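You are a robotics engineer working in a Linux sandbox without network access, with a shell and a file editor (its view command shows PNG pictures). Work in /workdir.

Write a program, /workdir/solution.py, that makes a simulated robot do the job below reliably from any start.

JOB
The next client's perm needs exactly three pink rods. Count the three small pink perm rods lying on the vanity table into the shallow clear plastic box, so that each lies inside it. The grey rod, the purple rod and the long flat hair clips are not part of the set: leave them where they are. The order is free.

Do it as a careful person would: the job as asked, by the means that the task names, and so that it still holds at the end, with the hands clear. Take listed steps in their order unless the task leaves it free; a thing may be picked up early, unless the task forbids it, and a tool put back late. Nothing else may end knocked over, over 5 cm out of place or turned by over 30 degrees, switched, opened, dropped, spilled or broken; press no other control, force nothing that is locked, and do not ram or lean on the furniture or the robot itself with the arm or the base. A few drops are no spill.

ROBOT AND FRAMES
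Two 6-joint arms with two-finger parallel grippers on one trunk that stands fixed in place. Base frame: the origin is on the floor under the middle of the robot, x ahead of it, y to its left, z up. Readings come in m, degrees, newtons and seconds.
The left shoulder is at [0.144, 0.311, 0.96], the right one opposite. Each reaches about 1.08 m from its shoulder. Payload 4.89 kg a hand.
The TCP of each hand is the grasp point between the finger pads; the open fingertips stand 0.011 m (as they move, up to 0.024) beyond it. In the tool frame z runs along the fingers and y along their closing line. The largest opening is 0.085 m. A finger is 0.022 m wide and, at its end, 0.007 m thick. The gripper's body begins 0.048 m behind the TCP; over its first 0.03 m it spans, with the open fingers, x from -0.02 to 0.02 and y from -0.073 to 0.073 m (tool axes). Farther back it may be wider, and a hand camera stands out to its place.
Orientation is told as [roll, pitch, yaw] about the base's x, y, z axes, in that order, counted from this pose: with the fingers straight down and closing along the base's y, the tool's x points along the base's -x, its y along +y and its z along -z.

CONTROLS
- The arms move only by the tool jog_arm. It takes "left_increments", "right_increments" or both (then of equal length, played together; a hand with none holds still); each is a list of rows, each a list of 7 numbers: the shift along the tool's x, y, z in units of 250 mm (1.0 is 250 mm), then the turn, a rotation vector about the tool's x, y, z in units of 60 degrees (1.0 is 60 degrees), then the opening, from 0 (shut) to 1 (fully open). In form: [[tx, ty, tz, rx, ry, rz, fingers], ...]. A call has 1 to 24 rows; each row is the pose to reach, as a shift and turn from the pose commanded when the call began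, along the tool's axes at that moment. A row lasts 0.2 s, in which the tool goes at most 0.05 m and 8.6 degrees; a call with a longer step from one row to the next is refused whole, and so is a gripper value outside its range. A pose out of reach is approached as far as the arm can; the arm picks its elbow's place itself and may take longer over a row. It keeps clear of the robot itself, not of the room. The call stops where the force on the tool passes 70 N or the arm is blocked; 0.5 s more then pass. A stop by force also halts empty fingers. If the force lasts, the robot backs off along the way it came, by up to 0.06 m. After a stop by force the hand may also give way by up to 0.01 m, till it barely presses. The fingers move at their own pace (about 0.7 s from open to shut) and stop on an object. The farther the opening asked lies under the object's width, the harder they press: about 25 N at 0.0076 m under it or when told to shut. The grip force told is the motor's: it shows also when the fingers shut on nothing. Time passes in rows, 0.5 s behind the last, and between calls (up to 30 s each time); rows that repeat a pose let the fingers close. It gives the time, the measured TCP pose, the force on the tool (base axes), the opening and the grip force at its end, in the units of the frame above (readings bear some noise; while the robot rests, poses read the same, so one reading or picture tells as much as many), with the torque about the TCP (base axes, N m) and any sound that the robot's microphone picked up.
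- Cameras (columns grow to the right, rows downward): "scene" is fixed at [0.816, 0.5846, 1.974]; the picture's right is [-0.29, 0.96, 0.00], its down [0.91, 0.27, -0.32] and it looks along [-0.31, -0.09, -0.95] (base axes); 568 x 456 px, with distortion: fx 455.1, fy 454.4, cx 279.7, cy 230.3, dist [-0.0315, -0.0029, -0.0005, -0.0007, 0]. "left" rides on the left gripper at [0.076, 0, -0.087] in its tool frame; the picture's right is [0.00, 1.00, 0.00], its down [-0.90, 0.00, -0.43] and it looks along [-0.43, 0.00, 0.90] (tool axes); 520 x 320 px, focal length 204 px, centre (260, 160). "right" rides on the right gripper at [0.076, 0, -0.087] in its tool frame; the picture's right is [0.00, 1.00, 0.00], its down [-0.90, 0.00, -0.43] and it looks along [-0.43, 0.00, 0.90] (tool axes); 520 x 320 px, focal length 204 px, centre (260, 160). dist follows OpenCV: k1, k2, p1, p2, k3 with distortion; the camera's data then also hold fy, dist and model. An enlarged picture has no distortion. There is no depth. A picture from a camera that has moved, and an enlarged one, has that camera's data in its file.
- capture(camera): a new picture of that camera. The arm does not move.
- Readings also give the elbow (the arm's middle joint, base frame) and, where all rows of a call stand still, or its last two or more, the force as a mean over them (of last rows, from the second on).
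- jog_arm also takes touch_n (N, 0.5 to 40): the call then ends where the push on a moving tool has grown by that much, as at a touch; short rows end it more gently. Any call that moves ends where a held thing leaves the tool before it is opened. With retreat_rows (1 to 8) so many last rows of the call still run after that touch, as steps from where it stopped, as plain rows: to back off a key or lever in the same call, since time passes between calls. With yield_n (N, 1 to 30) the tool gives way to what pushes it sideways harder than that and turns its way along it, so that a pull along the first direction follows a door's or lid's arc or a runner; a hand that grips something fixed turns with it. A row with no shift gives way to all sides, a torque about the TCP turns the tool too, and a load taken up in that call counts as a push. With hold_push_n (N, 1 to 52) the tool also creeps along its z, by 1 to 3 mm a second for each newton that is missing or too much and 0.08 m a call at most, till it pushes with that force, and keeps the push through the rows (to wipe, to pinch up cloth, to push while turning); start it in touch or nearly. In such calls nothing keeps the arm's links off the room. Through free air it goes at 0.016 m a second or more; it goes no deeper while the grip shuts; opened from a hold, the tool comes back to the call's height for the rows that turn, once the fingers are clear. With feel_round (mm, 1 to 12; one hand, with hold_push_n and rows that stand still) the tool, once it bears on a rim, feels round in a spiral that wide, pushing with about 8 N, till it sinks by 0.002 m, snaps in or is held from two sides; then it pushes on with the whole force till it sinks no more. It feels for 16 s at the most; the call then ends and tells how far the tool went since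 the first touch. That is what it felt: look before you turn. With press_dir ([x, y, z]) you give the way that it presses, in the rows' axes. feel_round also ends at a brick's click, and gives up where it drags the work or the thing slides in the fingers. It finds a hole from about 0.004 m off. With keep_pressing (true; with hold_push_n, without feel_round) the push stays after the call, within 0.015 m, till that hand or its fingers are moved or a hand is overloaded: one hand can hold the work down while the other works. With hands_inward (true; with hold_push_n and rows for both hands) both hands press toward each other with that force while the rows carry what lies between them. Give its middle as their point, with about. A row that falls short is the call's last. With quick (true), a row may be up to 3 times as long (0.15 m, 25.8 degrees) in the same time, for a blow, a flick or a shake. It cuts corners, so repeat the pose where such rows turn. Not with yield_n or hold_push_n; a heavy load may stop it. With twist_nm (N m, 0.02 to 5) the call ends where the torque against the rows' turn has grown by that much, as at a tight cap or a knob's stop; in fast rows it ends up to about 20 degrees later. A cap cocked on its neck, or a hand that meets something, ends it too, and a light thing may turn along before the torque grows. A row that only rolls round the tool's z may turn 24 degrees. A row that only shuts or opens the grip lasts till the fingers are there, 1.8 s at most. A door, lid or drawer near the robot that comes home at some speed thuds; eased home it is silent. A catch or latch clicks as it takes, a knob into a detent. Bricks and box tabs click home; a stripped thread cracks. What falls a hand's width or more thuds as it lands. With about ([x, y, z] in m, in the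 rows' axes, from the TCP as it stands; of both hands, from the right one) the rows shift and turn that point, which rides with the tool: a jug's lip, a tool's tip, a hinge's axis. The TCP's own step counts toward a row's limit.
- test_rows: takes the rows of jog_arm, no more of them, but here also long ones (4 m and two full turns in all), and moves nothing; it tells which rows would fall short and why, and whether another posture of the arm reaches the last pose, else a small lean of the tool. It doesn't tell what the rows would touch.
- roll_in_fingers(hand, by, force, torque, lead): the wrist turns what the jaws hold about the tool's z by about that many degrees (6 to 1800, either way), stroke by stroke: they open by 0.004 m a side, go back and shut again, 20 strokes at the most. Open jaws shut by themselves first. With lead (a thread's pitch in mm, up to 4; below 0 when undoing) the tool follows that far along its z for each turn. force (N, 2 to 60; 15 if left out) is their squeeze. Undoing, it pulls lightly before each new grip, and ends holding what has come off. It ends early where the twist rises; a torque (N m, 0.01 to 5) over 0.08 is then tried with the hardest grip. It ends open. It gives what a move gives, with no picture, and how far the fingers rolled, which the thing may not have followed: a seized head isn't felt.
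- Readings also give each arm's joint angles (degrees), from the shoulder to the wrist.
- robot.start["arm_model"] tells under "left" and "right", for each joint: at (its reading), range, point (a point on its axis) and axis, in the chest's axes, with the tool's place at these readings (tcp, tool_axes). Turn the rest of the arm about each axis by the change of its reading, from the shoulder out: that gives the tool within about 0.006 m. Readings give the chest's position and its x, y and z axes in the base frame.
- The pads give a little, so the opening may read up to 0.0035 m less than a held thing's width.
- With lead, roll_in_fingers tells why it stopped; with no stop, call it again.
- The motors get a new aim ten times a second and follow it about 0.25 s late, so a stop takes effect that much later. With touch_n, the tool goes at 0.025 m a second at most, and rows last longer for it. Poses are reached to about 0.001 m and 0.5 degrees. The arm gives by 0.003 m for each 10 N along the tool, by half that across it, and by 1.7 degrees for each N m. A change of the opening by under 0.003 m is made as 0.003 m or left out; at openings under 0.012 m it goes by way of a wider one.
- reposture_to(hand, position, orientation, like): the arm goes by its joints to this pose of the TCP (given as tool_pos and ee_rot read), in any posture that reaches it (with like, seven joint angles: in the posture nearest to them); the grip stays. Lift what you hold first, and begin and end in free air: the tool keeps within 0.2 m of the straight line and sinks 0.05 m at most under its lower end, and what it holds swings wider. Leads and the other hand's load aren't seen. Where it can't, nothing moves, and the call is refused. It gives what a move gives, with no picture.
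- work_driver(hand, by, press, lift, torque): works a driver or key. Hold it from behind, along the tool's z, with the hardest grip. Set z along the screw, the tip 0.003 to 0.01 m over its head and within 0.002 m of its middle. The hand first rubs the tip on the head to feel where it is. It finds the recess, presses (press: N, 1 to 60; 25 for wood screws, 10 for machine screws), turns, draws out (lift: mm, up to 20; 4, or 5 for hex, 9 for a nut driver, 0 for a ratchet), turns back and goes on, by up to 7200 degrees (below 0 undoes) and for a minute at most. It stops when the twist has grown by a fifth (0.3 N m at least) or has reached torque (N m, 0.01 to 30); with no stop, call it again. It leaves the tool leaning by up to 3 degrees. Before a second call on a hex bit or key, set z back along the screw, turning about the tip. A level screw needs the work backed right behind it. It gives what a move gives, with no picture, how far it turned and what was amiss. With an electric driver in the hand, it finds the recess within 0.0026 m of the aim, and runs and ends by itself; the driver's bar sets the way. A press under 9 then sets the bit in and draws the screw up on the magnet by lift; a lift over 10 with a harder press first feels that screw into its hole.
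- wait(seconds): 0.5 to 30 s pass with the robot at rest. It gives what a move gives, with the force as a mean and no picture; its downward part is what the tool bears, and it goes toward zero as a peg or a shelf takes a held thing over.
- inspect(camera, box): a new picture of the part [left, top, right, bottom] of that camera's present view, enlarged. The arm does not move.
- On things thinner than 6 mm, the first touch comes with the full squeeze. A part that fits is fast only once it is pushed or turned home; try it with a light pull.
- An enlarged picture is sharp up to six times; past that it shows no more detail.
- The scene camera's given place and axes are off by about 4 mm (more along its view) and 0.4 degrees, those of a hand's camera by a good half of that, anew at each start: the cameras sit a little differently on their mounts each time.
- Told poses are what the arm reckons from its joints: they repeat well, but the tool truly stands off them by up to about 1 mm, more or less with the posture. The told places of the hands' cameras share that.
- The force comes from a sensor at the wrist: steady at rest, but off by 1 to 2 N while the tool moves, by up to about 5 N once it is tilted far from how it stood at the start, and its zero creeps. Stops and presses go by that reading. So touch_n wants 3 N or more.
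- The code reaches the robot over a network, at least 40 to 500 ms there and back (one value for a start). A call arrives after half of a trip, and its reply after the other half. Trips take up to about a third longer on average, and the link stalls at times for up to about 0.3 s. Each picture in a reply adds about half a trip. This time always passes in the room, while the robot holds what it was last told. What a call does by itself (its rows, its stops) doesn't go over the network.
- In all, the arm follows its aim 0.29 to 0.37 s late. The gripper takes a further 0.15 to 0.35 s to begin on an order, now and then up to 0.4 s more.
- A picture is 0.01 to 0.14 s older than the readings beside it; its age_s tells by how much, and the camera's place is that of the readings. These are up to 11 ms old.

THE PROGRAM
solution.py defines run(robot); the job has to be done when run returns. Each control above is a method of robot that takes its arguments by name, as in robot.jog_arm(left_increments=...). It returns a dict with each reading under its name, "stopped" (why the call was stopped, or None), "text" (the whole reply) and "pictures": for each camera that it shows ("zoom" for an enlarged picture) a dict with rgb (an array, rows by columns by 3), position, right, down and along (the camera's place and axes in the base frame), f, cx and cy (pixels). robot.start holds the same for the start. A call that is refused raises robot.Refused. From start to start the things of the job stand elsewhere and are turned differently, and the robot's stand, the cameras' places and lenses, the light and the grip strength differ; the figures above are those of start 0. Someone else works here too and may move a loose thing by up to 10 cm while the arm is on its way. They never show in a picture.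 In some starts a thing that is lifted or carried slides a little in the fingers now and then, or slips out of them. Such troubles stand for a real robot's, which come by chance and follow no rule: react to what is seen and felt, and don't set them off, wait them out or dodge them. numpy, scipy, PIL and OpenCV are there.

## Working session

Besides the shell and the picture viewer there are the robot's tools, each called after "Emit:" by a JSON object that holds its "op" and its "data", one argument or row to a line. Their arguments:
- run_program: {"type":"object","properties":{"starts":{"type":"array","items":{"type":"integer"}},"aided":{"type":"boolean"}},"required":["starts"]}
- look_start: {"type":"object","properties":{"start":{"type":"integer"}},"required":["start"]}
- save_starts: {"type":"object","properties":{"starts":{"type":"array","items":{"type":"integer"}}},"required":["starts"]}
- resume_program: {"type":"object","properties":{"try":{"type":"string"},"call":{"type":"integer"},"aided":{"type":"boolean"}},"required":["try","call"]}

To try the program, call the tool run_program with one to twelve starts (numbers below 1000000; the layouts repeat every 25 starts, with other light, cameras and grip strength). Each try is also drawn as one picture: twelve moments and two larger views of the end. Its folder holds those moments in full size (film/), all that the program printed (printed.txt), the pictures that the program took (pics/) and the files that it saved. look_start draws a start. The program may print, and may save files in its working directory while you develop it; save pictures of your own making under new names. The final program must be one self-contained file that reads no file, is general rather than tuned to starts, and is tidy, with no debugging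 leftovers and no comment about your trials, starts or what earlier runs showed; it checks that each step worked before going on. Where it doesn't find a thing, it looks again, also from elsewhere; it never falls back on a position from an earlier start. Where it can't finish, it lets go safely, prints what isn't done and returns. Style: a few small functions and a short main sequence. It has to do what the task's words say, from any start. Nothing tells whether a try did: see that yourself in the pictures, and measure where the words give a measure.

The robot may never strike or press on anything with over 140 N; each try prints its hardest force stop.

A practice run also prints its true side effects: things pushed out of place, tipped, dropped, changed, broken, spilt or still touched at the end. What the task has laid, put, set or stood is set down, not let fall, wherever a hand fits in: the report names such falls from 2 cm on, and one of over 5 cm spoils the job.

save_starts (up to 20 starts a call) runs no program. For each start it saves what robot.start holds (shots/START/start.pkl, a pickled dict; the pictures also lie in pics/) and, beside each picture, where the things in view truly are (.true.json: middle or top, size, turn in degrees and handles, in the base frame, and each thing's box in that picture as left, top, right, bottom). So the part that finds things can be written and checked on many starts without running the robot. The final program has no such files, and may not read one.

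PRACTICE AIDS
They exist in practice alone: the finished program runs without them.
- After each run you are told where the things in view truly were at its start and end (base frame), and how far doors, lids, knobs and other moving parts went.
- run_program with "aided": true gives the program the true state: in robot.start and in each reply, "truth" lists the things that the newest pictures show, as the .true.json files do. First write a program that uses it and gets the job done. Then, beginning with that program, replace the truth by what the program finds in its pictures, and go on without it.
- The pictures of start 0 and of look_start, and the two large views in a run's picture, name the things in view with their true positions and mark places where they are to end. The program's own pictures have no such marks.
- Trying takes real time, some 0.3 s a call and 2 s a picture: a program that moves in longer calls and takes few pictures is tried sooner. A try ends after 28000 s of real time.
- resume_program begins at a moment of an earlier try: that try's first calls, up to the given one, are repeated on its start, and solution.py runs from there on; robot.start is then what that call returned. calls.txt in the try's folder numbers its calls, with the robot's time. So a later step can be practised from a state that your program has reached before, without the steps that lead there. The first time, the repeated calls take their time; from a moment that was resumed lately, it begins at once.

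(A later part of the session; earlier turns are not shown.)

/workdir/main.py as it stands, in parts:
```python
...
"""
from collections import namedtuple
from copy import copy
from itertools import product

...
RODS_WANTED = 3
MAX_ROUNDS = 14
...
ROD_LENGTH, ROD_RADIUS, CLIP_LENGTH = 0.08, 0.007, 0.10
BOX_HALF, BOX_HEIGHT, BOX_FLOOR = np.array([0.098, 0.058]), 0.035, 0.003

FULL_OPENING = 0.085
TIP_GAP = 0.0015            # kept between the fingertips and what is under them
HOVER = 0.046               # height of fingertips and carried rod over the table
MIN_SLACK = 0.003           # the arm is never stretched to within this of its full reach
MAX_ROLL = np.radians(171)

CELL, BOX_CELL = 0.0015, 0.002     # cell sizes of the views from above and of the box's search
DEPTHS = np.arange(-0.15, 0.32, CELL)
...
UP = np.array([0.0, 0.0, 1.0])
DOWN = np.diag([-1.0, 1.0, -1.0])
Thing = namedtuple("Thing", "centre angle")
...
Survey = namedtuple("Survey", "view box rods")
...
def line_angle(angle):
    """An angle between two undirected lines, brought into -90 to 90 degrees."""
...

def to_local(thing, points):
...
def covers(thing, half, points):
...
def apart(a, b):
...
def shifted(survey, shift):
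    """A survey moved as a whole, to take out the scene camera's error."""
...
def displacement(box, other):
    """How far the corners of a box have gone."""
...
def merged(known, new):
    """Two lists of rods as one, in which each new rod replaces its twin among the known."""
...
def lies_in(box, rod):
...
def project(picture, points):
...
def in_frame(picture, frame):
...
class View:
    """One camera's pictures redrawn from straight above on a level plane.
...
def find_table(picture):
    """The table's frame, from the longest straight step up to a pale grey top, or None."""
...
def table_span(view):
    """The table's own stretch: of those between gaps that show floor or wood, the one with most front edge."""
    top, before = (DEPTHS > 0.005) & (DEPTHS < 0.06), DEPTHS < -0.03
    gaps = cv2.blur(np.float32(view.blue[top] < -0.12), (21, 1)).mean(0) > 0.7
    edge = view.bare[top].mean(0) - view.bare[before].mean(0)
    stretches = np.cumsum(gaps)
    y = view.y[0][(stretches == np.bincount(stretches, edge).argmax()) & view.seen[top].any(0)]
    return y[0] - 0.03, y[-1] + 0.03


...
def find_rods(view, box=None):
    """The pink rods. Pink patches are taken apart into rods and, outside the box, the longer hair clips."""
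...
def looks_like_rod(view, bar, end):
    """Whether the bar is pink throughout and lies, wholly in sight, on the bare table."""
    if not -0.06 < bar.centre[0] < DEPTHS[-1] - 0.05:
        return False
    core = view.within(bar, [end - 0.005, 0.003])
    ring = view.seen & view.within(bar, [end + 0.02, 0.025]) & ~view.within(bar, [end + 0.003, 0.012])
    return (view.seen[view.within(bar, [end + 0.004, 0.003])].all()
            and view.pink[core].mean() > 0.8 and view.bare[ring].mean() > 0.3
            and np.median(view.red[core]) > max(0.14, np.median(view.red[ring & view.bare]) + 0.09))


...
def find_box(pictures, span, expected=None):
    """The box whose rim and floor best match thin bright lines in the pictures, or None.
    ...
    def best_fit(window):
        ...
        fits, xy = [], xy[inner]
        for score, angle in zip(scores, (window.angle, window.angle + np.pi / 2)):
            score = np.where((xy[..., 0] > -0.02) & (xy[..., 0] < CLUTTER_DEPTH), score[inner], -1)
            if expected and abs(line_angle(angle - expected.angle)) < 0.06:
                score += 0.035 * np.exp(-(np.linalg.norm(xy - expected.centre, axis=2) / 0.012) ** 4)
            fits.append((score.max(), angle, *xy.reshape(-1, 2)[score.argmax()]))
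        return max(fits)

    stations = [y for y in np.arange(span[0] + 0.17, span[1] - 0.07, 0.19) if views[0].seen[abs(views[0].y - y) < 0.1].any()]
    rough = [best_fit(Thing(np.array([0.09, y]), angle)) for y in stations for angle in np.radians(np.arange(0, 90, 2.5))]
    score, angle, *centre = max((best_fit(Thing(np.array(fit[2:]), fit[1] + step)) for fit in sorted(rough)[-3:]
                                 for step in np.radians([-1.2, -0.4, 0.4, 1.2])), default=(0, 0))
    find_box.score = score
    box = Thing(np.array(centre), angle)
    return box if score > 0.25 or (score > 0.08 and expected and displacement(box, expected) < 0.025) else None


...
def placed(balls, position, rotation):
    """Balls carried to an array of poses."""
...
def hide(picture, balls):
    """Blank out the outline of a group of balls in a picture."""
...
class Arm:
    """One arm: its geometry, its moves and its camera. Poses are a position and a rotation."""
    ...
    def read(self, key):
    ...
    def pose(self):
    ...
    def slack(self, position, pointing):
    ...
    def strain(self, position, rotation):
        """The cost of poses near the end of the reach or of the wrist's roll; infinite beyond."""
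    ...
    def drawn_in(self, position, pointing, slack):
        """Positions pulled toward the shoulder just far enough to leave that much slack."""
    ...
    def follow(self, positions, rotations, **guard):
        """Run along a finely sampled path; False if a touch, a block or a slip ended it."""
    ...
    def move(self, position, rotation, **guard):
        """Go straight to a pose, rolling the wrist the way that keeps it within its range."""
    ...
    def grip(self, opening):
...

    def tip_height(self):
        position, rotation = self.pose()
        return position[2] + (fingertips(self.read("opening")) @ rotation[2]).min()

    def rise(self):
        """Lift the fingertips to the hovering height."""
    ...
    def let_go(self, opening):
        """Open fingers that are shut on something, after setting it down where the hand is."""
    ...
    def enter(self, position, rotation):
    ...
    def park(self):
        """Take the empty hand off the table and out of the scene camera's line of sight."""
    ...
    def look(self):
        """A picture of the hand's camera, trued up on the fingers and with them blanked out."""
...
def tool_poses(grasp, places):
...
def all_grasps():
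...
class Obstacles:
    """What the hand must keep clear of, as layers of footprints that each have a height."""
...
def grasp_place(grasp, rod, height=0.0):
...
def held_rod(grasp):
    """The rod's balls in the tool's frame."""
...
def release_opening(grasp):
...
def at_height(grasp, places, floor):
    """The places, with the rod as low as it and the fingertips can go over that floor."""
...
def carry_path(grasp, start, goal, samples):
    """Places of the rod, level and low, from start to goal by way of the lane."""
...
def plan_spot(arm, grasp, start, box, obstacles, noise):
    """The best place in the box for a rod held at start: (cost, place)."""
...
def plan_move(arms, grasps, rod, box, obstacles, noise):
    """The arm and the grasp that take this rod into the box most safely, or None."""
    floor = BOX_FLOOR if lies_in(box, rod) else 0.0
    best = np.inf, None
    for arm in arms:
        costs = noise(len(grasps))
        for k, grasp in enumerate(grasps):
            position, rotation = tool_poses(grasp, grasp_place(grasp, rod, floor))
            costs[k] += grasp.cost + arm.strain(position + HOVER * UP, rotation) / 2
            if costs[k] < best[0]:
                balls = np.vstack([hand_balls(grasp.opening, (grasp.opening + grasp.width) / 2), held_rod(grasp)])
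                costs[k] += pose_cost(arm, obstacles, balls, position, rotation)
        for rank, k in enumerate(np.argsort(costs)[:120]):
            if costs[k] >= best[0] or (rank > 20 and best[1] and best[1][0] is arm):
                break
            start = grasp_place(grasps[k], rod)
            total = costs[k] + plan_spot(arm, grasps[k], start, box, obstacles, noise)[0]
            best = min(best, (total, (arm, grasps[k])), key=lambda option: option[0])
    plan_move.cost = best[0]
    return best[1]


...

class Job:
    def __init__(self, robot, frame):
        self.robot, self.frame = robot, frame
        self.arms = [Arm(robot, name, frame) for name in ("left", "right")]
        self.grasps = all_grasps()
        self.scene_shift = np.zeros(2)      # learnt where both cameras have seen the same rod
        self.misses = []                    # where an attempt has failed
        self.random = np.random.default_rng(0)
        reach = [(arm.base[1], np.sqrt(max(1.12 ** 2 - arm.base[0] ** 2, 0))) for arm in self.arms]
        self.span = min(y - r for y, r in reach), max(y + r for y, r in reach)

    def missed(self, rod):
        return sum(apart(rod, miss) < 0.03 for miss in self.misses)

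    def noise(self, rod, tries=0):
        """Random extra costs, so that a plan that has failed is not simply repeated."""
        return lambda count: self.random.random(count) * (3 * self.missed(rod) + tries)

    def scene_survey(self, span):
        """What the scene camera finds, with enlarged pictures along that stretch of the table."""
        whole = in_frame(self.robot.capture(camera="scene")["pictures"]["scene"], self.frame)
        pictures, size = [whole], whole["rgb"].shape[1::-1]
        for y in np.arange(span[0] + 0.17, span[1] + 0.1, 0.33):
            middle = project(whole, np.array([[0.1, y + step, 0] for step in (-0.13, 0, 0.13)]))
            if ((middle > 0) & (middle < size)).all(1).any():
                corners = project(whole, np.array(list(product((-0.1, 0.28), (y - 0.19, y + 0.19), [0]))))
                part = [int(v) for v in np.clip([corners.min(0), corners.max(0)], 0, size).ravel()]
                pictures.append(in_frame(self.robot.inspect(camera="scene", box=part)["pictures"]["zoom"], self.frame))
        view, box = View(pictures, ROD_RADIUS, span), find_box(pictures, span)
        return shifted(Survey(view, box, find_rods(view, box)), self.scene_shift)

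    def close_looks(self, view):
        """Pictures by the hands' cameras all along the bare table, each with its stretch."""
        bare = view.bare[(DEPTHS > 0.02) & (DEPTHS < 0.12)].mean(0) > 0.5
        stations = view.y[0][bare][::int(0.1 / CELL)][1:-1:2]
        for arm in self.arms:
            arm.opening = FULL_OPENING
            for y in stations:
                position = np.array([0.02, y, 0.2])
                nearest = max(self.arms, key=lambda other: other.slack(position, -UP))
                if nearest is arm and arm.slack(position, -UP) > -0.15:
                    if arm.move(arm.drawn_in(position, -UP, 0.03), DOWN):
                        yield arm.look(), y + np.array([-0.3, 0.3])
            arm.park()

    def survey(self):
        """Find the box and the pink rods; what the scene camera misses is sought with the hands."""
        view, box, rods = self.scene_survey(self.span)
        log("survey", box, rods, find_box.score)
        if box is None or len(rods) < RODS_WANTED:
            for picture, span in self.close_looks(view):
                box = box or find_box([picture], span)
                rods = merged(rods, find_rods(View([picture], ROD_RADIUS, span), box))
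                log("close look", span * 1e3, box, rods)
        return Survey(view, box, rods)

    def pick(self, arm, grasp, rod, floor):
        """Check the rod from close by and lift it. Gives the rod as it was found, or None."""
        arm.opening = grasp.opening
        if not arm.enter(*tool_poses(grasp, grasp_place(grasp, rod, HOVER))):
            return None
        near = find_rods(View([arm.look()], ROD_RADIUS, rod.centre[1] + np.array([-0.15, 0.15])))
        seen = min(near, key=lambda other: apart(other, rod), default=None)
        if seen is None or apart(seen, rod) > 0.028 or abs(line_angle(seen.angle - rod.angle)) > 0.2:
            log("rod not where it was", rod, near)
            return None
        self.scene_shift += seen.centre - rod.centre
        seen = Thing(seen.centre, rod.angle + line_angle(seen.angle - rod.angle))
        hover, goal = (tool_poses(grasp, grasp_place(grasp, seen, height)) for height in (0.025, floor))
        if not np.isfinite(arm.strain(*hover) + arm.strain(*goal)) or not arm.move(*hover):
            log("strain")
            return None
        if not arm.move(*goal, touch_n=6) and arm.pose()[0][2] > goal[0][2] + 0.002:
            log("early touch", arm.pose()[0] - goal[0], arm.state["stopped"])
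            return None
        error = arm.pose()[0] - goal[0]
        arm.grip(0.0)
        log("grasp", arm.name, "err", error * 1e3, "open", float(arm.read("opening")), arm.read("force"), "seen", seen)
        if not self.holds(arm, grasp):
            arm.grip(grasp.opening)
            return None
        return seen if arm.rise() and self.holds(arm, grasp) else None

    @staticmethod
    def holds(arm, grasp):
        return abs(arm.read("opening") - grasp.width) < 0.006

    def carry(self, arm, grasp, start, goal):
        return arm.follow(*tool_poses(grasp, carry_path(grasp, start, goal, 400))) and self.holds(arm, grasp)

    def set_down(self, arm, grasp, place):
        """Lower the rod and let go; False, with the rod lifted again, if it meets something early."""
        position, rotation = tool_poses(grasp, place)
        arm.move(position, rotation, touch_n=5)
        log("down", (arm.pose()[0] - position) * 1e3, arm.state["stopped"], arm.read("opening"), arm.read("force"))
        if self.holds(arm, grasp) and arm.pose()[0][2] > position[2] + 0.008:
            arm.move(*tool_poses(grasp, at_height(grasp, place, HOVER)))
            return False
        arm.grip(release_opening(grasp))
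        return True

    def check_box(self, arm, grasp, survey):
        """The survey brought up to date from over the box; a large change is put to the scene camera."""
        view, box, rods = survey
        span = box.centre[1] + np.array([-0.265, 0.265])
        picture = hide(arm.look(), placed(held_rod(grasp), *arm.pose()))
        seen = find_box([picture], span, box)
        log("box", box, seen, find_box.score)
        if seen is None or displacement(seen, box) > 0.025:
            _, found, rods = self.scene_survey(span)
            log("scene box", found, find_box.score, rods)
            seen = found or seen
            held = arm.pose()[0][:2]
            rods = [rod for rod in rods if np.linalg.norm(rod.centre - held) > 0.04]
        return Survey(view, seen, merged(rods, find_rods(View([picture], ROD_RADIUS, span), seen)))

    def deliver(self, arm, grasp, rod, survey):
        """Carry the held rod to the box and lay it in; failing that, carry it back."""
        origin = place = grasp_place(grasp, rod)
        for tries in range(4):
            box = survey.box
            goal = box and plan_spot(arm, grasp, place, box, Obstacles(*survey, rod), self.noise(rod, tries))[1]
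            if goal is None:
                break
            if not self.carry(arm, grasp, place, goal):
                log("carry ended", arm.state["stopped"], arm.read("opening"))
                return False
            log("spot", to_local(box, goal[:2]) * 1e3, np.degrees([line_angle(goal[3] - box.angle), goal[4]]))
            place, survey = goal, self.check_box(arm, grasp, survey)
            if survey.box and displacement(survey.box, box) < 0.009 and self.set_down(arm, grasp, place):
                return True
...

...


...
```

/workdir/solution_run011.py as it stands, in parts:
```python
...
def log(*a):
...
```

```bash
cd /workdir && python3 - <<'P'
s=open('main.py').read()
def rep(a,b):
    global s
    assert s.count(a)==1,(s.count(a),a)
    s=s.replace(a,b)
rep("from collections import namedtuple\n","from collections import namedtuple\nfrom contextlib import suppress\n")
rep("MAX_ROLL = np.radians(171)\n","MAX_ROLL = np.radians(171)\nMAX_COST = 150              # a plan that costs more runs into something\n")
rep('''    y = view.y[0][(stretches == np.bincount(stretches, edge).argmax()) & view.seen[top].any(0)]
''','''    y = view.y[0][stretches == np.bincount(stretches, edge).argmax()]
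''')
rep('''            and view.pink[core].mean() > 0.8 and view.bare[ring].mean() > 0.3
''','''            and view.pink[core].mean() > 0.8 and view.bare[ring].mean() > 0.3
            and np.median(view.bright[core]) > -0.95
''')
rep('''    floor = BOX_FLOOR if lies_in(box, rod) else 0.0
    best = np.inf, None
''','''    best = MAX_COST, None
''')
rep("grasp_place(grasp, rod, floor))\n            costs[k] +=","grasp_place(grasp, rod))\n            costs[k] +=")
a=s.index('class Job:'); 
s=s[:a]+'''class Job:
    def __init__(self, robot, frame):
        self.robot, self.frame = robot, frame
        self.arms = [Arm(robot, name, frame) for name in ("left", "right")]
        self.grasps = all_grasps()
        self.span = None                    # the stretch of the table that is within reach
        self.misses = []                    # where an attempt has failed
        self.random = np.random.default_rng(0)

    def begin(self):
        """Clear the scene camera's view and measure the table."""
        for arm in self.arms:
            arm.park()
        reach = [arm.base[1] + side * np.sqrt(max(ARM_REACH ** 2 - arm.base[0] ** 2, 0))
                 for arm in self.arms for side in (-1, 1)]
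        self.span = table_span(View([self.scene_picture()], 0.0, (min(reach), max(reach))))
        log("span", np.array(self.span) * 1e3)

    def missed(self, rod):
        return sum(apart(rod, miss) < 0.03 for miss in self.misses)

    def noise(self, rod, tries=0):
        """Random extra costs, so that a plan that has failed is not simply repeated."""
        return lambda count: self.random.random(count) * (3 * self.missed(rod) + tries)

    def scene_picture(self):
        return in_frame(self.robot.capture(camera="scene")["pictures"]["scene"], self.frame)

    def scene_survey(self, span):
        """What the scene camera finds, with enlarged pictures along that stretch of the table."""
        whole = self.scene_picture()
        pictures, size = [whole], whole["rgb"].shape[1::-1]
        for y in np.arange(span[0] + 0.17, span[1] + 0.1, 0.33):
            middle = project(whole, np.array([[0.1, y + step, 0] for step in (-0.13, 0, 0.13)]))
            if ((middle > 0) & (middle < size)).all(1).any():
                corners = project(whole, np.array(list(product((-0.1, 0.28), (y - 0.19, y + 0.19), [0]))))
                part = [int(v) for v in np.clip([corners.min(0), corners.max(0)], 0, size).ravel()]
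                with suppress(self.robot.Refused):
                    zoom = self.robot.inspect(camera="scene", box=part)["pictures"]["zoom"]
                    pictures.append(in_frame(zoom, self.frame))
        view, box = View(pictures, ROD_RADIUS, span), find_box(pictures, span)
        return Survey(view, box, find_rods(view, box))

    def close_looks(self, view):
        """Pictures by the hands' cameras all along the bare table, each with its stretch."""
        bare = view.bare[(DEPTHS > 0.02) & (DEPTHS < 0.12)].mean(0) > 0.5
        stations = view.y[0][bare][::int(0.1 / CELL)][1:-1:2]
        for arm in self.arms:
            arm.opening = FULL_OPENING
            for y in stations:
                position = np.array([0.02, y, 0.2])
                nearest = max(self.arms, key=lambda other: other.slack(position, -UP))
                if nearest is arm and arm.slack(position, -UP) > -0.15:
                    if arm.move(arm.drawn_in(position, -UP, 0.03), DOWN):
                        yield arm.look(), y + np.array([-0.3, 0.3])
            arm.park()

    def survey(self):
        """Find the box and the pink rods; what the scene camera misses is sought with the hands."""
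        view, box, rods = self.scene_survey(self.span)
        log("survey", box, rods, find_box.score)
        if box is None or len(rods) < RODS_WANTED:
            for picture, span in self.close_looks(view):
                box = box or find_box([picture], span)
                rods = merged(rods, find_rods(View([picture], ROD_RADIUS, span), box))
                log("close look", span * 1e3, box, rods)
        return Survey(view, box, rods)

    def approach(self, arm, grasp, rod):
        """Hover over the rod and find it again from close by; None if it is not there."""
        arm.opening = grasp.opening
        if not arm.enter(*tool_poses(grasp, grasp_place(grasp, rod, HOVER))):
            return None
        near = find_rods(View([arm.look()], ROD_RADIUS, rod.centre[1] + np.array([-0.15, 0.15])))
        seen = min(near, key=lambda other: apart(other, rod), default=None)
        if seen is None or apart(seen, rod) > 0.028 or abs(line_angle(seen.angle - rod.angle)) > 0.2:
            log("rod not where it was", rod, near)
            return None
        return Thing(seen.centre, rod.angle + line_angle(seen.angle - rod.angle))

    def pick(self, arm, grasp, rod, floor):
        """Go down gently, grasp the rod and lift it; True if it is held."""
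        hover, goal = (tool_poses(grasp, grasp_place(grasp, rod, height)) for height in (0.025, floor))
        if not np.isfinite(arm.strain(*hover) + arm.strain(*goal)) or not arm.move(*hover):
            log("strain")
            return False
        if not arm.move(*goal, touch_n=6) and arm.pose()[0][2] > goal[0][2] + 0.002:
            log("early touch", arm.pose()[0] - goal[0], arm.state["stopped"])
            return False
        log.error = arm.pose()[0] - goal[0]
        arm.grip(0.0)
        log("grasp", arm.name, "err", log.error * 1e3, "open", float(arm.read("opening")), arm.read("force"), "seen", rod)
        if not arm.holds(grasp.width):
            arm.grip(grasp.opening)
            return False
        return arm.rise() and arm.holds(grasp.width)

    def carry(self, arm, grasp, start, goal):
        return arm.follow(*tool_poses(grasp, carry_path(grasp, start, goal, 400))) and arm.holds(grasp.width)

    def set_down(self, arm, grasp, place):
        """Lower the rod and let go; False, with the rod lifted again, if it meets something early."""
        position, rotation = tool_poses(grasp, place)
        arm.move(position, rotation, touch_n=5)
        log("down", (arm.pose()[0] - position) * 1e3, arm.state["stopped"], arm.read("opening"), arm.read("force"))
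        if arm.holds(grasp.width) and arm.pose()[0][2] > position[2] + 0.008:
            arm.move(*tool_poses(grasp, at_height(grasp, place, HOVER)))
            return False
        arm.grip(release_opening(grasp))
        return True

    def check_box(self, arm, grasp, survey, scene_error):
        """The survey brought up to date from over the box, or by the scene camera if the box is not there."""
        view, expected, rods = survey
        span = expected.centre[1] + np.array([-0.265, 0.265])
        picture = hide(arm.look(), placed(held_rod(grasp), *arm.pose()))
        box = find_box([picture], span, expected)
        log("box", expected, box, find_box.score)
        if box is None:
            _, box, rods = shifted(self.scene_survey(span), -scene_error)
            log("scene box", box, find_box.score, rods)
            rods = [rod for rod in rods if np.linalg.norm(rod.centre - arm.pose()[0][:2]) > 0.04]
        return Survey(view, box, merged(rods, find_rods(View([picture], ROD_RADIUS, span), box)))

    def deliver(self, arm, grasp, rod, survey, scene_error):
        """Carry the held rod to the box and lay it in; failing that, carry it back."""
        survey = shifted(survey, -scene_error)
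        origin = place = grasp_place(grasp, rod)
        for tries in range(4):
            box = survey.box
            goal = box and plan_spot(arm, grasp, place, box, Obstacles(*survey, rod), self.noise(rod, tries))[1]
            if goal is None:
                break
            if not self.carry(arm, grasp, place, goal):
                log("carry ended", arm.state["stopped"], arm.read("opening"))
                return False
            log("spot", to_local(box, goal[:2]) * 1e3, np.degrees([line_angle(goal[3] - box.angle), goal[4]]))
            place, survey = goal, self.check_box(arm, grasp, survey, scene_error)
            if survey.box and displacement(survey.box, box) < 0.009 and self.set_down(arm, grasp, place):
                return True
        self.carry(arm, grasp, place, origin)
        return False

    def attempt(self, arm, grasp, rod, rest):
        """One go at taking a rod into the box. It ends with the hand empty and parked."""
        floor = BOX_FLOOR * covers(rest.box, BOX_HALF, rod.centre)
        seen = self.approach(arm, grasp, rod)
        if not (seen and self.pick(arm, grasp, seen, floor)
                and self.deliver(arm, grasp, seen, rest, rod.centre - seen.centre)):
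            self.misses.append(rod)
            arm.let_go(release_opening(grasp))
        arm.park()

    def move_one(self, survey):
        """Go for the farthest rod that has given the least trouble; False if none can be moved."""
        def order(rod):
            return self.missed(rod), -min(np.linalg.norm(rod.centre - arm.base[:2]) for arm in self.arms)

        for rod in sorted((rod for rod in survey.rods if not lies_in(survey.box, rod)), key=order):
            rest = survey._replace(rods=[other for other in survey.rods if other is not rod])
            plan = plan_move(self.arms, self.grasps, rod, survey.box, Obstacles(*rest, rod), self.noise(rod))
            if plan:
                log("plan", rod, plan[0].name, "skew/lean/roll", np.degrees([plan[1].skew, np.arccos(-plan[1].turn[2, 2]), plan[1].roll]), plan[1].width, plan_move.cost)
                self.attempt(*plan, rod, rest)
                return True
        return False


def count_in_box(survey):
    return sum(lies_in(survey.box, rod) for rod in survey.rods) if survey.box else 0


def locate_table(robot):
    for name in ("scene", "left", "right"):
        frame = (find_table(robot.start["pictures"][name])
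                 or find_table(robot.capture(camera=name)["pictures"][name]))
        if frame:
            return frame
    return None


def run(robot):
    frame = locate_table(robot)
    if frame is None:
        print("Not done: the table was not found; no rod was moved.")
        return
    job = Job(robot, frame)
    job.begin()
    survey = job.survey()
    for _ in range(MAX_ROUNDS):
        if survey.box is None or count_in_box(survey) >= RODS_WANTED or not job.move_one(survey):
            break
        survey = job.survey()
    if survey.box is None:
        print("Not done: the clear box was not found.")
    elif count_in_box(survey) != RODS_WANTED:
        print(f"Not done: {count_in_box(survey)} pink rods were seen in the box instead of {RODS_WANTED}.")
    else:
        print("Done: three pink rods lie in the box.")
'''
rep("FULL_OPENING = 0.085\n","ARM_REACH, FULL_OPENING = 1.12, 0.085\n")
rep('''    def tip_height(self):''','''    def holds(self, width):
        return abs(self.read("opening") - width) < 0.006

    def tip_height(self):''')
open('main.py','w').write(s)
P
awk 'length>120{print FILENAME": "FNR": "length}' main.py; grep -n "log\b\|\.score\|\.cost =" main.py | cut -c1-90; python3 -m pyflakes main.py 2>&1 | grep -v "'log'" | head
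```

```text
main.py: 316: 125
main.py: 317: 122
main.py: 795: 122
main.py: 866: 169
168:        logs = np.log(np.nan_to_num(rgb) + 15)
320:    find_box.score = score
698:    plan_move.cost = best[0]
720:        log("span", np.array(self.span) * 1e3)
764:        log("survey", box, rods, find_box.score)
769:                log("close look", span * 1e3, box, rods)
780:            log("rod not where it was", rod, near)
788:            log("strain")
791:            log("early touch", arm.pose()[0] - goal[0], arm.state["stopped"])
793:        log.error = arm.pose()[0] - goal[0]
795:        log("grasp", arm.name, "err", log.error * 1e3, "open", float(arm.read("opening
808:        log("down", (arm.pose()[0] - position) * 1e3, arm.state["stopped"], arm.read("
821:        log("box", expected, box, find_box.score)
824:            log("scene box", box, find_box.score, rods)
838:                log("carry ended", arm.state["stopped"], arm.read("opening"))
840:            log("spot", to_local(box, goal[:2]) * 1e3, np.degrees([line_angle(goal[3] 
866:                log("plan", rod, plan[0].name, "skew/lean/roll", np.degrees([plan[1].s
python3.13: No module named pyflakes
```

```bash
cd /workdir && python3 - <<'P'
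s=open('main.py').read()
a='''    stations = [y for y in np.arange(span[0] + 0.17, span[1] - 0.07, 0.19) if views[0].seen[abs(views[0].y - y) < 0.1].any()]
    rough = [best_fit(Thing(np.array([0.09, y]), angle)) for y in stations for angle in np.radians(np.arange(0, 90, 2.5))]
'''
b='''    stations = [np.array([0.09, y]) for y in np.arange(span[0] + 0.17, span[1] - 0.07, 0.19)
                if views[0].seen[abs(views[0].y - y) < 0.1].any()]
    rough = [best_fit(Thing(*window)) for window in product(stations, np.radians(np.arange(0, 90, 2.5)))]
'''
assert a in s
open('main.py','w').write(s.replace(a,b))
P
cat > fault.py <<'P'

_ss=Job.scene_survey; _carry=Job.carry; _n=dict(s=0,c=0)
def scene_survey(self,span):
    v,b,r=_ss(self,span)
    if span is not self.span: return Survey(v,b,r)
    _n['s']+=1
    if _n['s']==1:
        log('FAULT stale rods'); r=[Thing(x.centre+[0.01,0.06*np.sign(x.centre[1]-b.centre[1])],x.angle) for x in r]
    if _n['s']==2:
        log('FAULT stale box'); far=max(r,key=lambda x:-min(-np.linalg.norm(x.centre-a.base[:2]) for a in self.arms))
        b=Thing(b.centre+[0.0,0.09*np.sign(b.centre[1]-far.centre[1])],b.angle+.3)
    if _n['s']==5:
        log('FAULT blind'); return Survey(v,None,[])
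    return Survey(v,b,r)
def carry(self,arm,grasp,start,goal):
    if _n['s']==3 and not _n['c']:
        _n['c']=1; log('FAULT slip'); p,R=tool_poses(grasp,carry_path(grasp,start,goal,400)); arm.follow(p[:150],R[:150])
        arm.grip(min(grasp.width+.02,.085)); arm.grip(0.0); return False
    return _carry(self,arm,grasp,start,goal)
Job.scene_survey=scene_survey; Job.carry=carry
P
cat main.py dev.py fault.py > solution.py; python3 -c "import solution"
```

```text
(no output)
```

Emit:
{"op": "run_program", "data": {
  "starts": [165,176,178,184]
}}

```text
start 165: the program ran to its end; ended at 220 s after 128 calls; force stops 0; side effects: none; picture: runs/013_start165/film.png
truly, at the start (base frame, m): perm rod middle [0.993, 0.179, 0.828], turned 59.0 degrees; clear box middle [0.856, -0.039, 0.837], turned 76.0 degrees; perm rod middle [0.75, -0.284, 0.828], turned -38.0 degrees; perm rod middle [0.707, -0.349, 0.828], turned 177.0 degrees; perm rod middle [1.216, 0.248, 0.828], turned 21.0 degrees; perm rod middle [1.29, 0.319, 0.828], turned -149.0 degrees; pleated face mask middle [0.489, -0.558, 1.143], turned -128.0 degrees; sectioning clip lever middle [0.622, -0.396, 0.832], turned to -0.0 degrees (shut 0.0, open 30.0); sectioning clip lever middle [0.594, -0.467, 0.832], turned to -0.0 degrees (shut 0.0, open 30.0); sectioning clip middle [0.622, -0.396, 0.821], turned -115.0 degrees; sectioning clip middle [0.594, -0.466, 0.821], turned -160.0 degrees; lattice table bin middle [0.665, -0.572, 0.915], turned -135.0 degrees; make-up brush middle [0.737, -0.498, 0.909], turned -109.0 degrees; comb middle [0.766, -0.504, 0.914], turned 66.0 degrees; lattice brush pot middle [0.75, -0.502, 0.878], turned -135.0 degrees; powder compact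 lid middle [0.542, -0.662, 0.85], turned to -0.0 degrees (shut 0.0, open 115.0)
truly, at the end (base frame, m): perm rod middle [0.849, -0.062, 0.831], turned -15.0 degrees; clear box middle [0.856, -0.039, 0.837], turned 76.0 degrees; perm rod middle [0.859, -0.025, 0.831], turned -14.0 degrees; perm rod middle [0.868, 0.018, 0.831], turned 166.0 degrees; perm rod middle [1.216, 0.248, 0.828], turned 21.0 degrees; perm rod middle [1.29, 0.319, 0.828], turned -149.0 degrees; pleated face mask middle [0.489, -0.558, 1.143], turned -128.0 degrees; right glass cabinet door middle [0.408, -0.684, 1.282], turned to 7.0 degrees (shut 0.0, open 100.0); sectioning clip lever middle [0.594, -0.467, 0.832], turned to -0.0 degrees (shut 0.0, open 30.0); sectioning clip lever middle [0.622, -0.396, 0.832], turned to -0.0 degrees (shut 0.0, open 30.0); sectioning clip middle [0.622, -0.396, 0.821], turned -115.0 degrees; lattice table bin middle [0.665, -0.572, 0.915], turned -135.0 degrees; powder compact lid middle [0.542, -0.662, 0.85], turned to -0.0 degrees (shut 0.0, open 115.0); nail polish bottle middle [0.49, -0.708, 0.872], turned -135.0 degrees; powder compact middle [0.543, -0.662, 0.841], turned -135.0 degrees; nail polish bottle middle [0.465, -0.733, 0.872], turned -135.0 degrees
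truly, parts that move: sectioning clip lever turns from 0 (shut) to 30 (open) degrees: -0 at the start, -0 to -0 on the way, -0 at the end; sectioning clip lever turns from 0 (shut) to 30 (open) degrees: -0 at the start, -0 to -0 on the way, -0 at the end; powder compact lid turns from 0 (shut) to 115 (open) degrees: -0 at the start, -0 to -0 on the way, -0 at the end; right glass cabinet door turns from 0 (shut) to 100 (open) degrees: 7 at the start, 7 to 7 on the way, 7 at the end; sectioning clip lever turns from 0 (shut) to 30 (open) degrees: -0 at the start, -0 to -0 on the way, -0 at the end
Done: three pink rods lie in the box.

start 176: the program ran to its end; ended at 260 s after 149 calls; force stops 0; side effects: none; picture: runs/013_start176/film.png
truly, at the start (base frame, m): perm rod middle [0.577, 0.703, 0.828], turned -124.0 degrees; clear box middle [0.58, 0.567, 0.837], turned 0.0 degrees; perm rod middle [0.628, 0.407, 0.828], turned -174.0 degrees; perm rod middle [0.586, 0.339, 0.828], turned -14.0 degrees; perm rod middle [0.586, 0.894, 0.828], turned 45.0 degrees; perm rod middle [0.586, 1.08, 0.828], turned -64.0 degrees; pleated face mask middle [0.691, -0.049, 1.143], turned -83.0 degrees; sectioning clip lever middle [0.7, 0.09, 0.832], turned to -0.0 degrees (shut 0.0, open 30.0); sectioning clip middle [0.7, 0.09, 0.821], turned -115.0 degrees; sectioning clip lever middle [0.67, 0.16, 0.832], turned to -0.0 degrees (shut 0.0, open 30.0); sectioning clip middle [0.67, 0.16, 0.821], turned -70.0 degrees; right glass cabinet door middle [0.722, -0.196, 1.282], turned to 7.0 degrees (shut 0.0, open 100.0); lattice table bin middle [0.825, 0.065, 0.915], turned -90.0 degrees; make-up brush middle [0.823, 0.168, 0.909], turned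 -64.0 degrees; powder compact lid middle [0.802, -0.085, 0.85], turned to -0.0 degrees (shut 0.0, open 115.0); powder compact middle [0.802, -0.085, 0.841], turned -90.0 degrees
truly, at the end (base frame, m): perm rod middle [0.564, 0.554, 0.831], turned 170.0 degrees; clear box middle [0.58, 0.567, 0.837], turned 0.0 degrees; perm rod middle [0.648, 0.563, 0.831], turned -90.0 degrees; perm rod middle [0.597, 0.588, 0.831], turned 15.0 degrees; perm rod middle [0.586, 0.894, 0.828], turned 45.0 degrees; perm rod middle [0.586, 1.08, 0.828], turned -64.0 degrees
truly, parts that move: sectioning clip lever turns from 0 (shut) to 30 (open) degrees: -0 at the start, -0 to -0 on the way, -0 at the end; sectioning clip lever turns from 0 (shut) to 30 (open) degrees: -0 at the start, -0 to -0 on the way, -0 at the end; right glass cabinet door turns from 0 (shut) to 100 (open) degrees: 7 at the start, 7 to 7 on the way, 7 at the end; powder compact lid turns from 0 (shut) to 115 (open) degrees: -0 at the start, -0 to -0 on the way, -0 at the end; rose water spray trigger turns from 0 (shut) to 22 (open) degrees: -0 at the start, -0 to -0 on the way, -0 at the end; aloe water spray trigger turns from 0 (shut) to 22 (open) degrees: -0 at the start, -0 to -0 on the way, -0 at the end; sectioning clip lever turns from 0 (shut) to 30 (open) degrees: -0 at the start, -0 to -0 on the way, -0 at the end; left glass cabinet door turns from 0 (shut) to 100 (open) degrees: 0 at the start, 0 to 0 on the way, 0 at the end
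Done: three pink rods lie in the box.

start 178: the program ran to its end; ended at 253 s after 148 calls; force stops 1, the hardest at 111 N; side effects: none; picture: runs/013_start178/film.png
truly, at the start (base frame, m): perm rod middle [0.96, 0.106, 0.828], turned 11.0 degrees; clear box middle [0.827, -0.068, 0.837], turned 127.0 degrees; perm rod middle [0.817, -0.231, 0.828], turned -128.0 degrees; perm rod middle [0.653, -0.201, 0.828], turned 110.0 degrees; perm rod middle [1.18, 0.218, 0.828], turned 25.0 degrees; perm rod middle [1.141, 0.284, 0.828], turned 38.0 degrees; pleated face mask middle [0.525, -0.523, 1.143], turned -128.0 degrees; sectioning clip lever middle [0.657, -0.361, 0.832], turned to -0.0 degrees (shut 0.0, open 30.0); sectioning clip middle [0.658, -0.361, 0.821], turned -115.0 degrees; sectioning clip lever middle [0.629, -0.431, 0.832], turned to -0.0 degrees (shut 0.0, open 30.0); sectioning clip middle [0.629, -0.431, 0.821], turned -160.0 degrees; make-up brush middle [0.772, -0.463, 0.909], turned -109.0 degrees; lattice table bin middle [0.7, -0.537, 0.915], turned -135.0 degrees; comb middle [0.801, -0.469, 0.914], turned 66.0 degrees; right glass cabinet door middle [0.443, -0.649, 1.282], turned to 7.0 degrees (shut 0.0, open 100.0); lattice brush pot middle [0.785, -0.467, 0.878], turned -135.0 degrees
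truly, at the end (base frame, m): perm rod middle [0.809, -0.061, 0.831], turned -51.0 degrees; clear box middle [0.827, -0.068, 0.837], turned 127.0 degrees; perm rod middle [0.826, -0.029, 0.831], turned -37.0 degrees; perm rod middle [0.859, -0.12, 0.831], turned -143.0 degrees; perm rod middle [1.18, 0.218, 0.828], turned 25.0 degrees; perm rod middle [1.141, 0.284, 0.828], turned 38.0 degrees; pleated face mask middle [0.525, -0.523, 1.143], turned -128.0 degrees; right glass cabinet door middle [0.443, -0.649, 1.282], turned to 7.0 degrees (shut 0.0, open 100.0); sectioning clip lever middle [0.629, -0.431, 0.832], turned to -0.0 degrees (shut 0.0, open 30.0); sectioning clip middle [0.629, -0.431, 0.821], turned -160.0 degrees; sectioning clip lever middle [0.657, -0.361, 0.832], turned to -0.0 degrees (shut 0.0, open 30.0); sectioning clip middle [0.658, -0.361, 0.821], turned -115.0 degrees
truly, parts that move: sectioning clip lever turns from 0 (shut) to 30 (open) degrees: -0 at the start, -0 to -0 on the way, -0 at the end; sectioning clip lever turns from 0 (shut) to 30 (open) degrees: -0 at the start, -0 to -0 on the way, -0 at the end; right glass cabinet door turns from 0 (shut) to 100 (open) degrees: 7 at the start, 7 to 7 on the way, 7 at the end; rose water spray trigger turns from 0 (shut) to 22 (open) degrees: -0 at the start, -0 to -0 on the way, -0 at the end; aloe water spray trigger turns from 0 (shut) to 22 (open) degrees: -0 at the start, -0 to -0 on the way, -0 at the end; sectioning clip lever turns from 0 (shut) to 30 (open) degrees: -0 at the start, -0 to -0 on the way, -0 at the end; powder compact lid turns from 0 (shut) to 115 (open) degrees: -0 at the start, -0 to -0 on the way, -0 at the end; reclining chair leg rest turns from 0 (shut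) to 44 (open) degrees: -0 at the start, -0 to -0 on the way, -0 at the end
Done: three pink rods lie in the box.

start 184: the program ran to its end; ended at 248 s after 138 calls; force stops 0; side effects: none; picture: runs/013_start184/film.png
truly, at the start (base frame, m): perm rod middle [0.553, 0.845, 0.828], turned 149.0 degrees; clear box middle [0.584, 0.502, 0.837], turned 16.0 degrees; perm rod middle [0.572, 0.193, 0.828], turned -108.0 degrees; perm rod middle [0.637, 0.304, 0.828], turned 162.0 degrees; perm rod middle [0.699, 0.93, 0.828], turned 101.0 degrees; perm rod middle [0.628, 0.789, 0.828], turned 91.0 degrees; pleated face mask middle [0.691, -0.049, 1.143], turned -83.0 degrees; sectioning clip lever middle [0.67, 0.16, 0.832], turned to -0.0 degrees (shut 0.0, open 30.0); sectioning clip lever middle [0.7, 0.09, 0.832], turned to -0.0 degrees (shut 0.0, open 30.0); sectioning clip middle [0.67, 0.16, 0.821], turned -70.0 degrees; sectioning clip middle [0.7, 0.09, 0.821], turned -115.0 degrees; face wash tube middle [0.802, -0.12, 1.2], turned -90.0 degrees; hair mask jar middle [0.842, -0.07, 1.155], turned -90.0 degrees; lattice table bin middle [0.825, 0.065, 0.915], turned -90.0 degrees; right glass cabinet door middle [0.722, -0.196, 1.282], turned to 7.0 degrees (shut 0.0, open 100.0); make-up brush middle [0.823, 0.168, 0.909], turned -64.0 degrees
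truly, at the end (base frame, m): perm rod middle [0.549, 0.515, 0.831], turned -151.0 degrees; clear box middle [0.584, 0.502, 0.837], turned 16.0 degrees; perm rod middle [0.554, 0.481, 0.831], turned -164.0 degrees; perm rod middle [0.608, 0.52, 0.831], turned -164.0 degrees; perm rod middle [0.699, 0.93, 0.828], turned 101.0 degrees; perm rod middle [0.628, 0.789, 0.828], turned 91.0 degrees
truly, parts that move: sectioning clip lever turns from 0 (shut) to 30 (open) degrees: -0 at the start, -0 to -0 on the way, -0 at the end; sectioning clip lever turns from 0 (shut) to 30 (open) degrees: -0 at the start, -0 to -0 on the way, -0 at the end; right glass cabinet door turns from 0 (shut) to 100 (open) degrees: 7 at the start, 7 to 7 on the way, 7 at the end; aloe water spray trigger turns from 0 (shut) to 22 (open) degrees: -0 at the start, -0 to -0 on the way, -0 at the end; rose water spray trigger turns from 0 (shut) to 22 (open) degrees: -0 at the start, -0 to -0 on the way, -0 at the end; top left vanity drawer slides from 0 (shut) to 310 (open) mm: 0 at the start, 0 to 0 on the way, 0 at the end; sectioning clip lever turns from 0 (shut) to 30 (open) degrees: -0 at the start, -0 to -0 on the way, -0 at the end; reclining chair leg rest turns from 0 (shut) to 44 (open) degrees: -0 at the start, -0 to -0 on the way, -0 at the end
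Done: three pink rods lie in the box.
```

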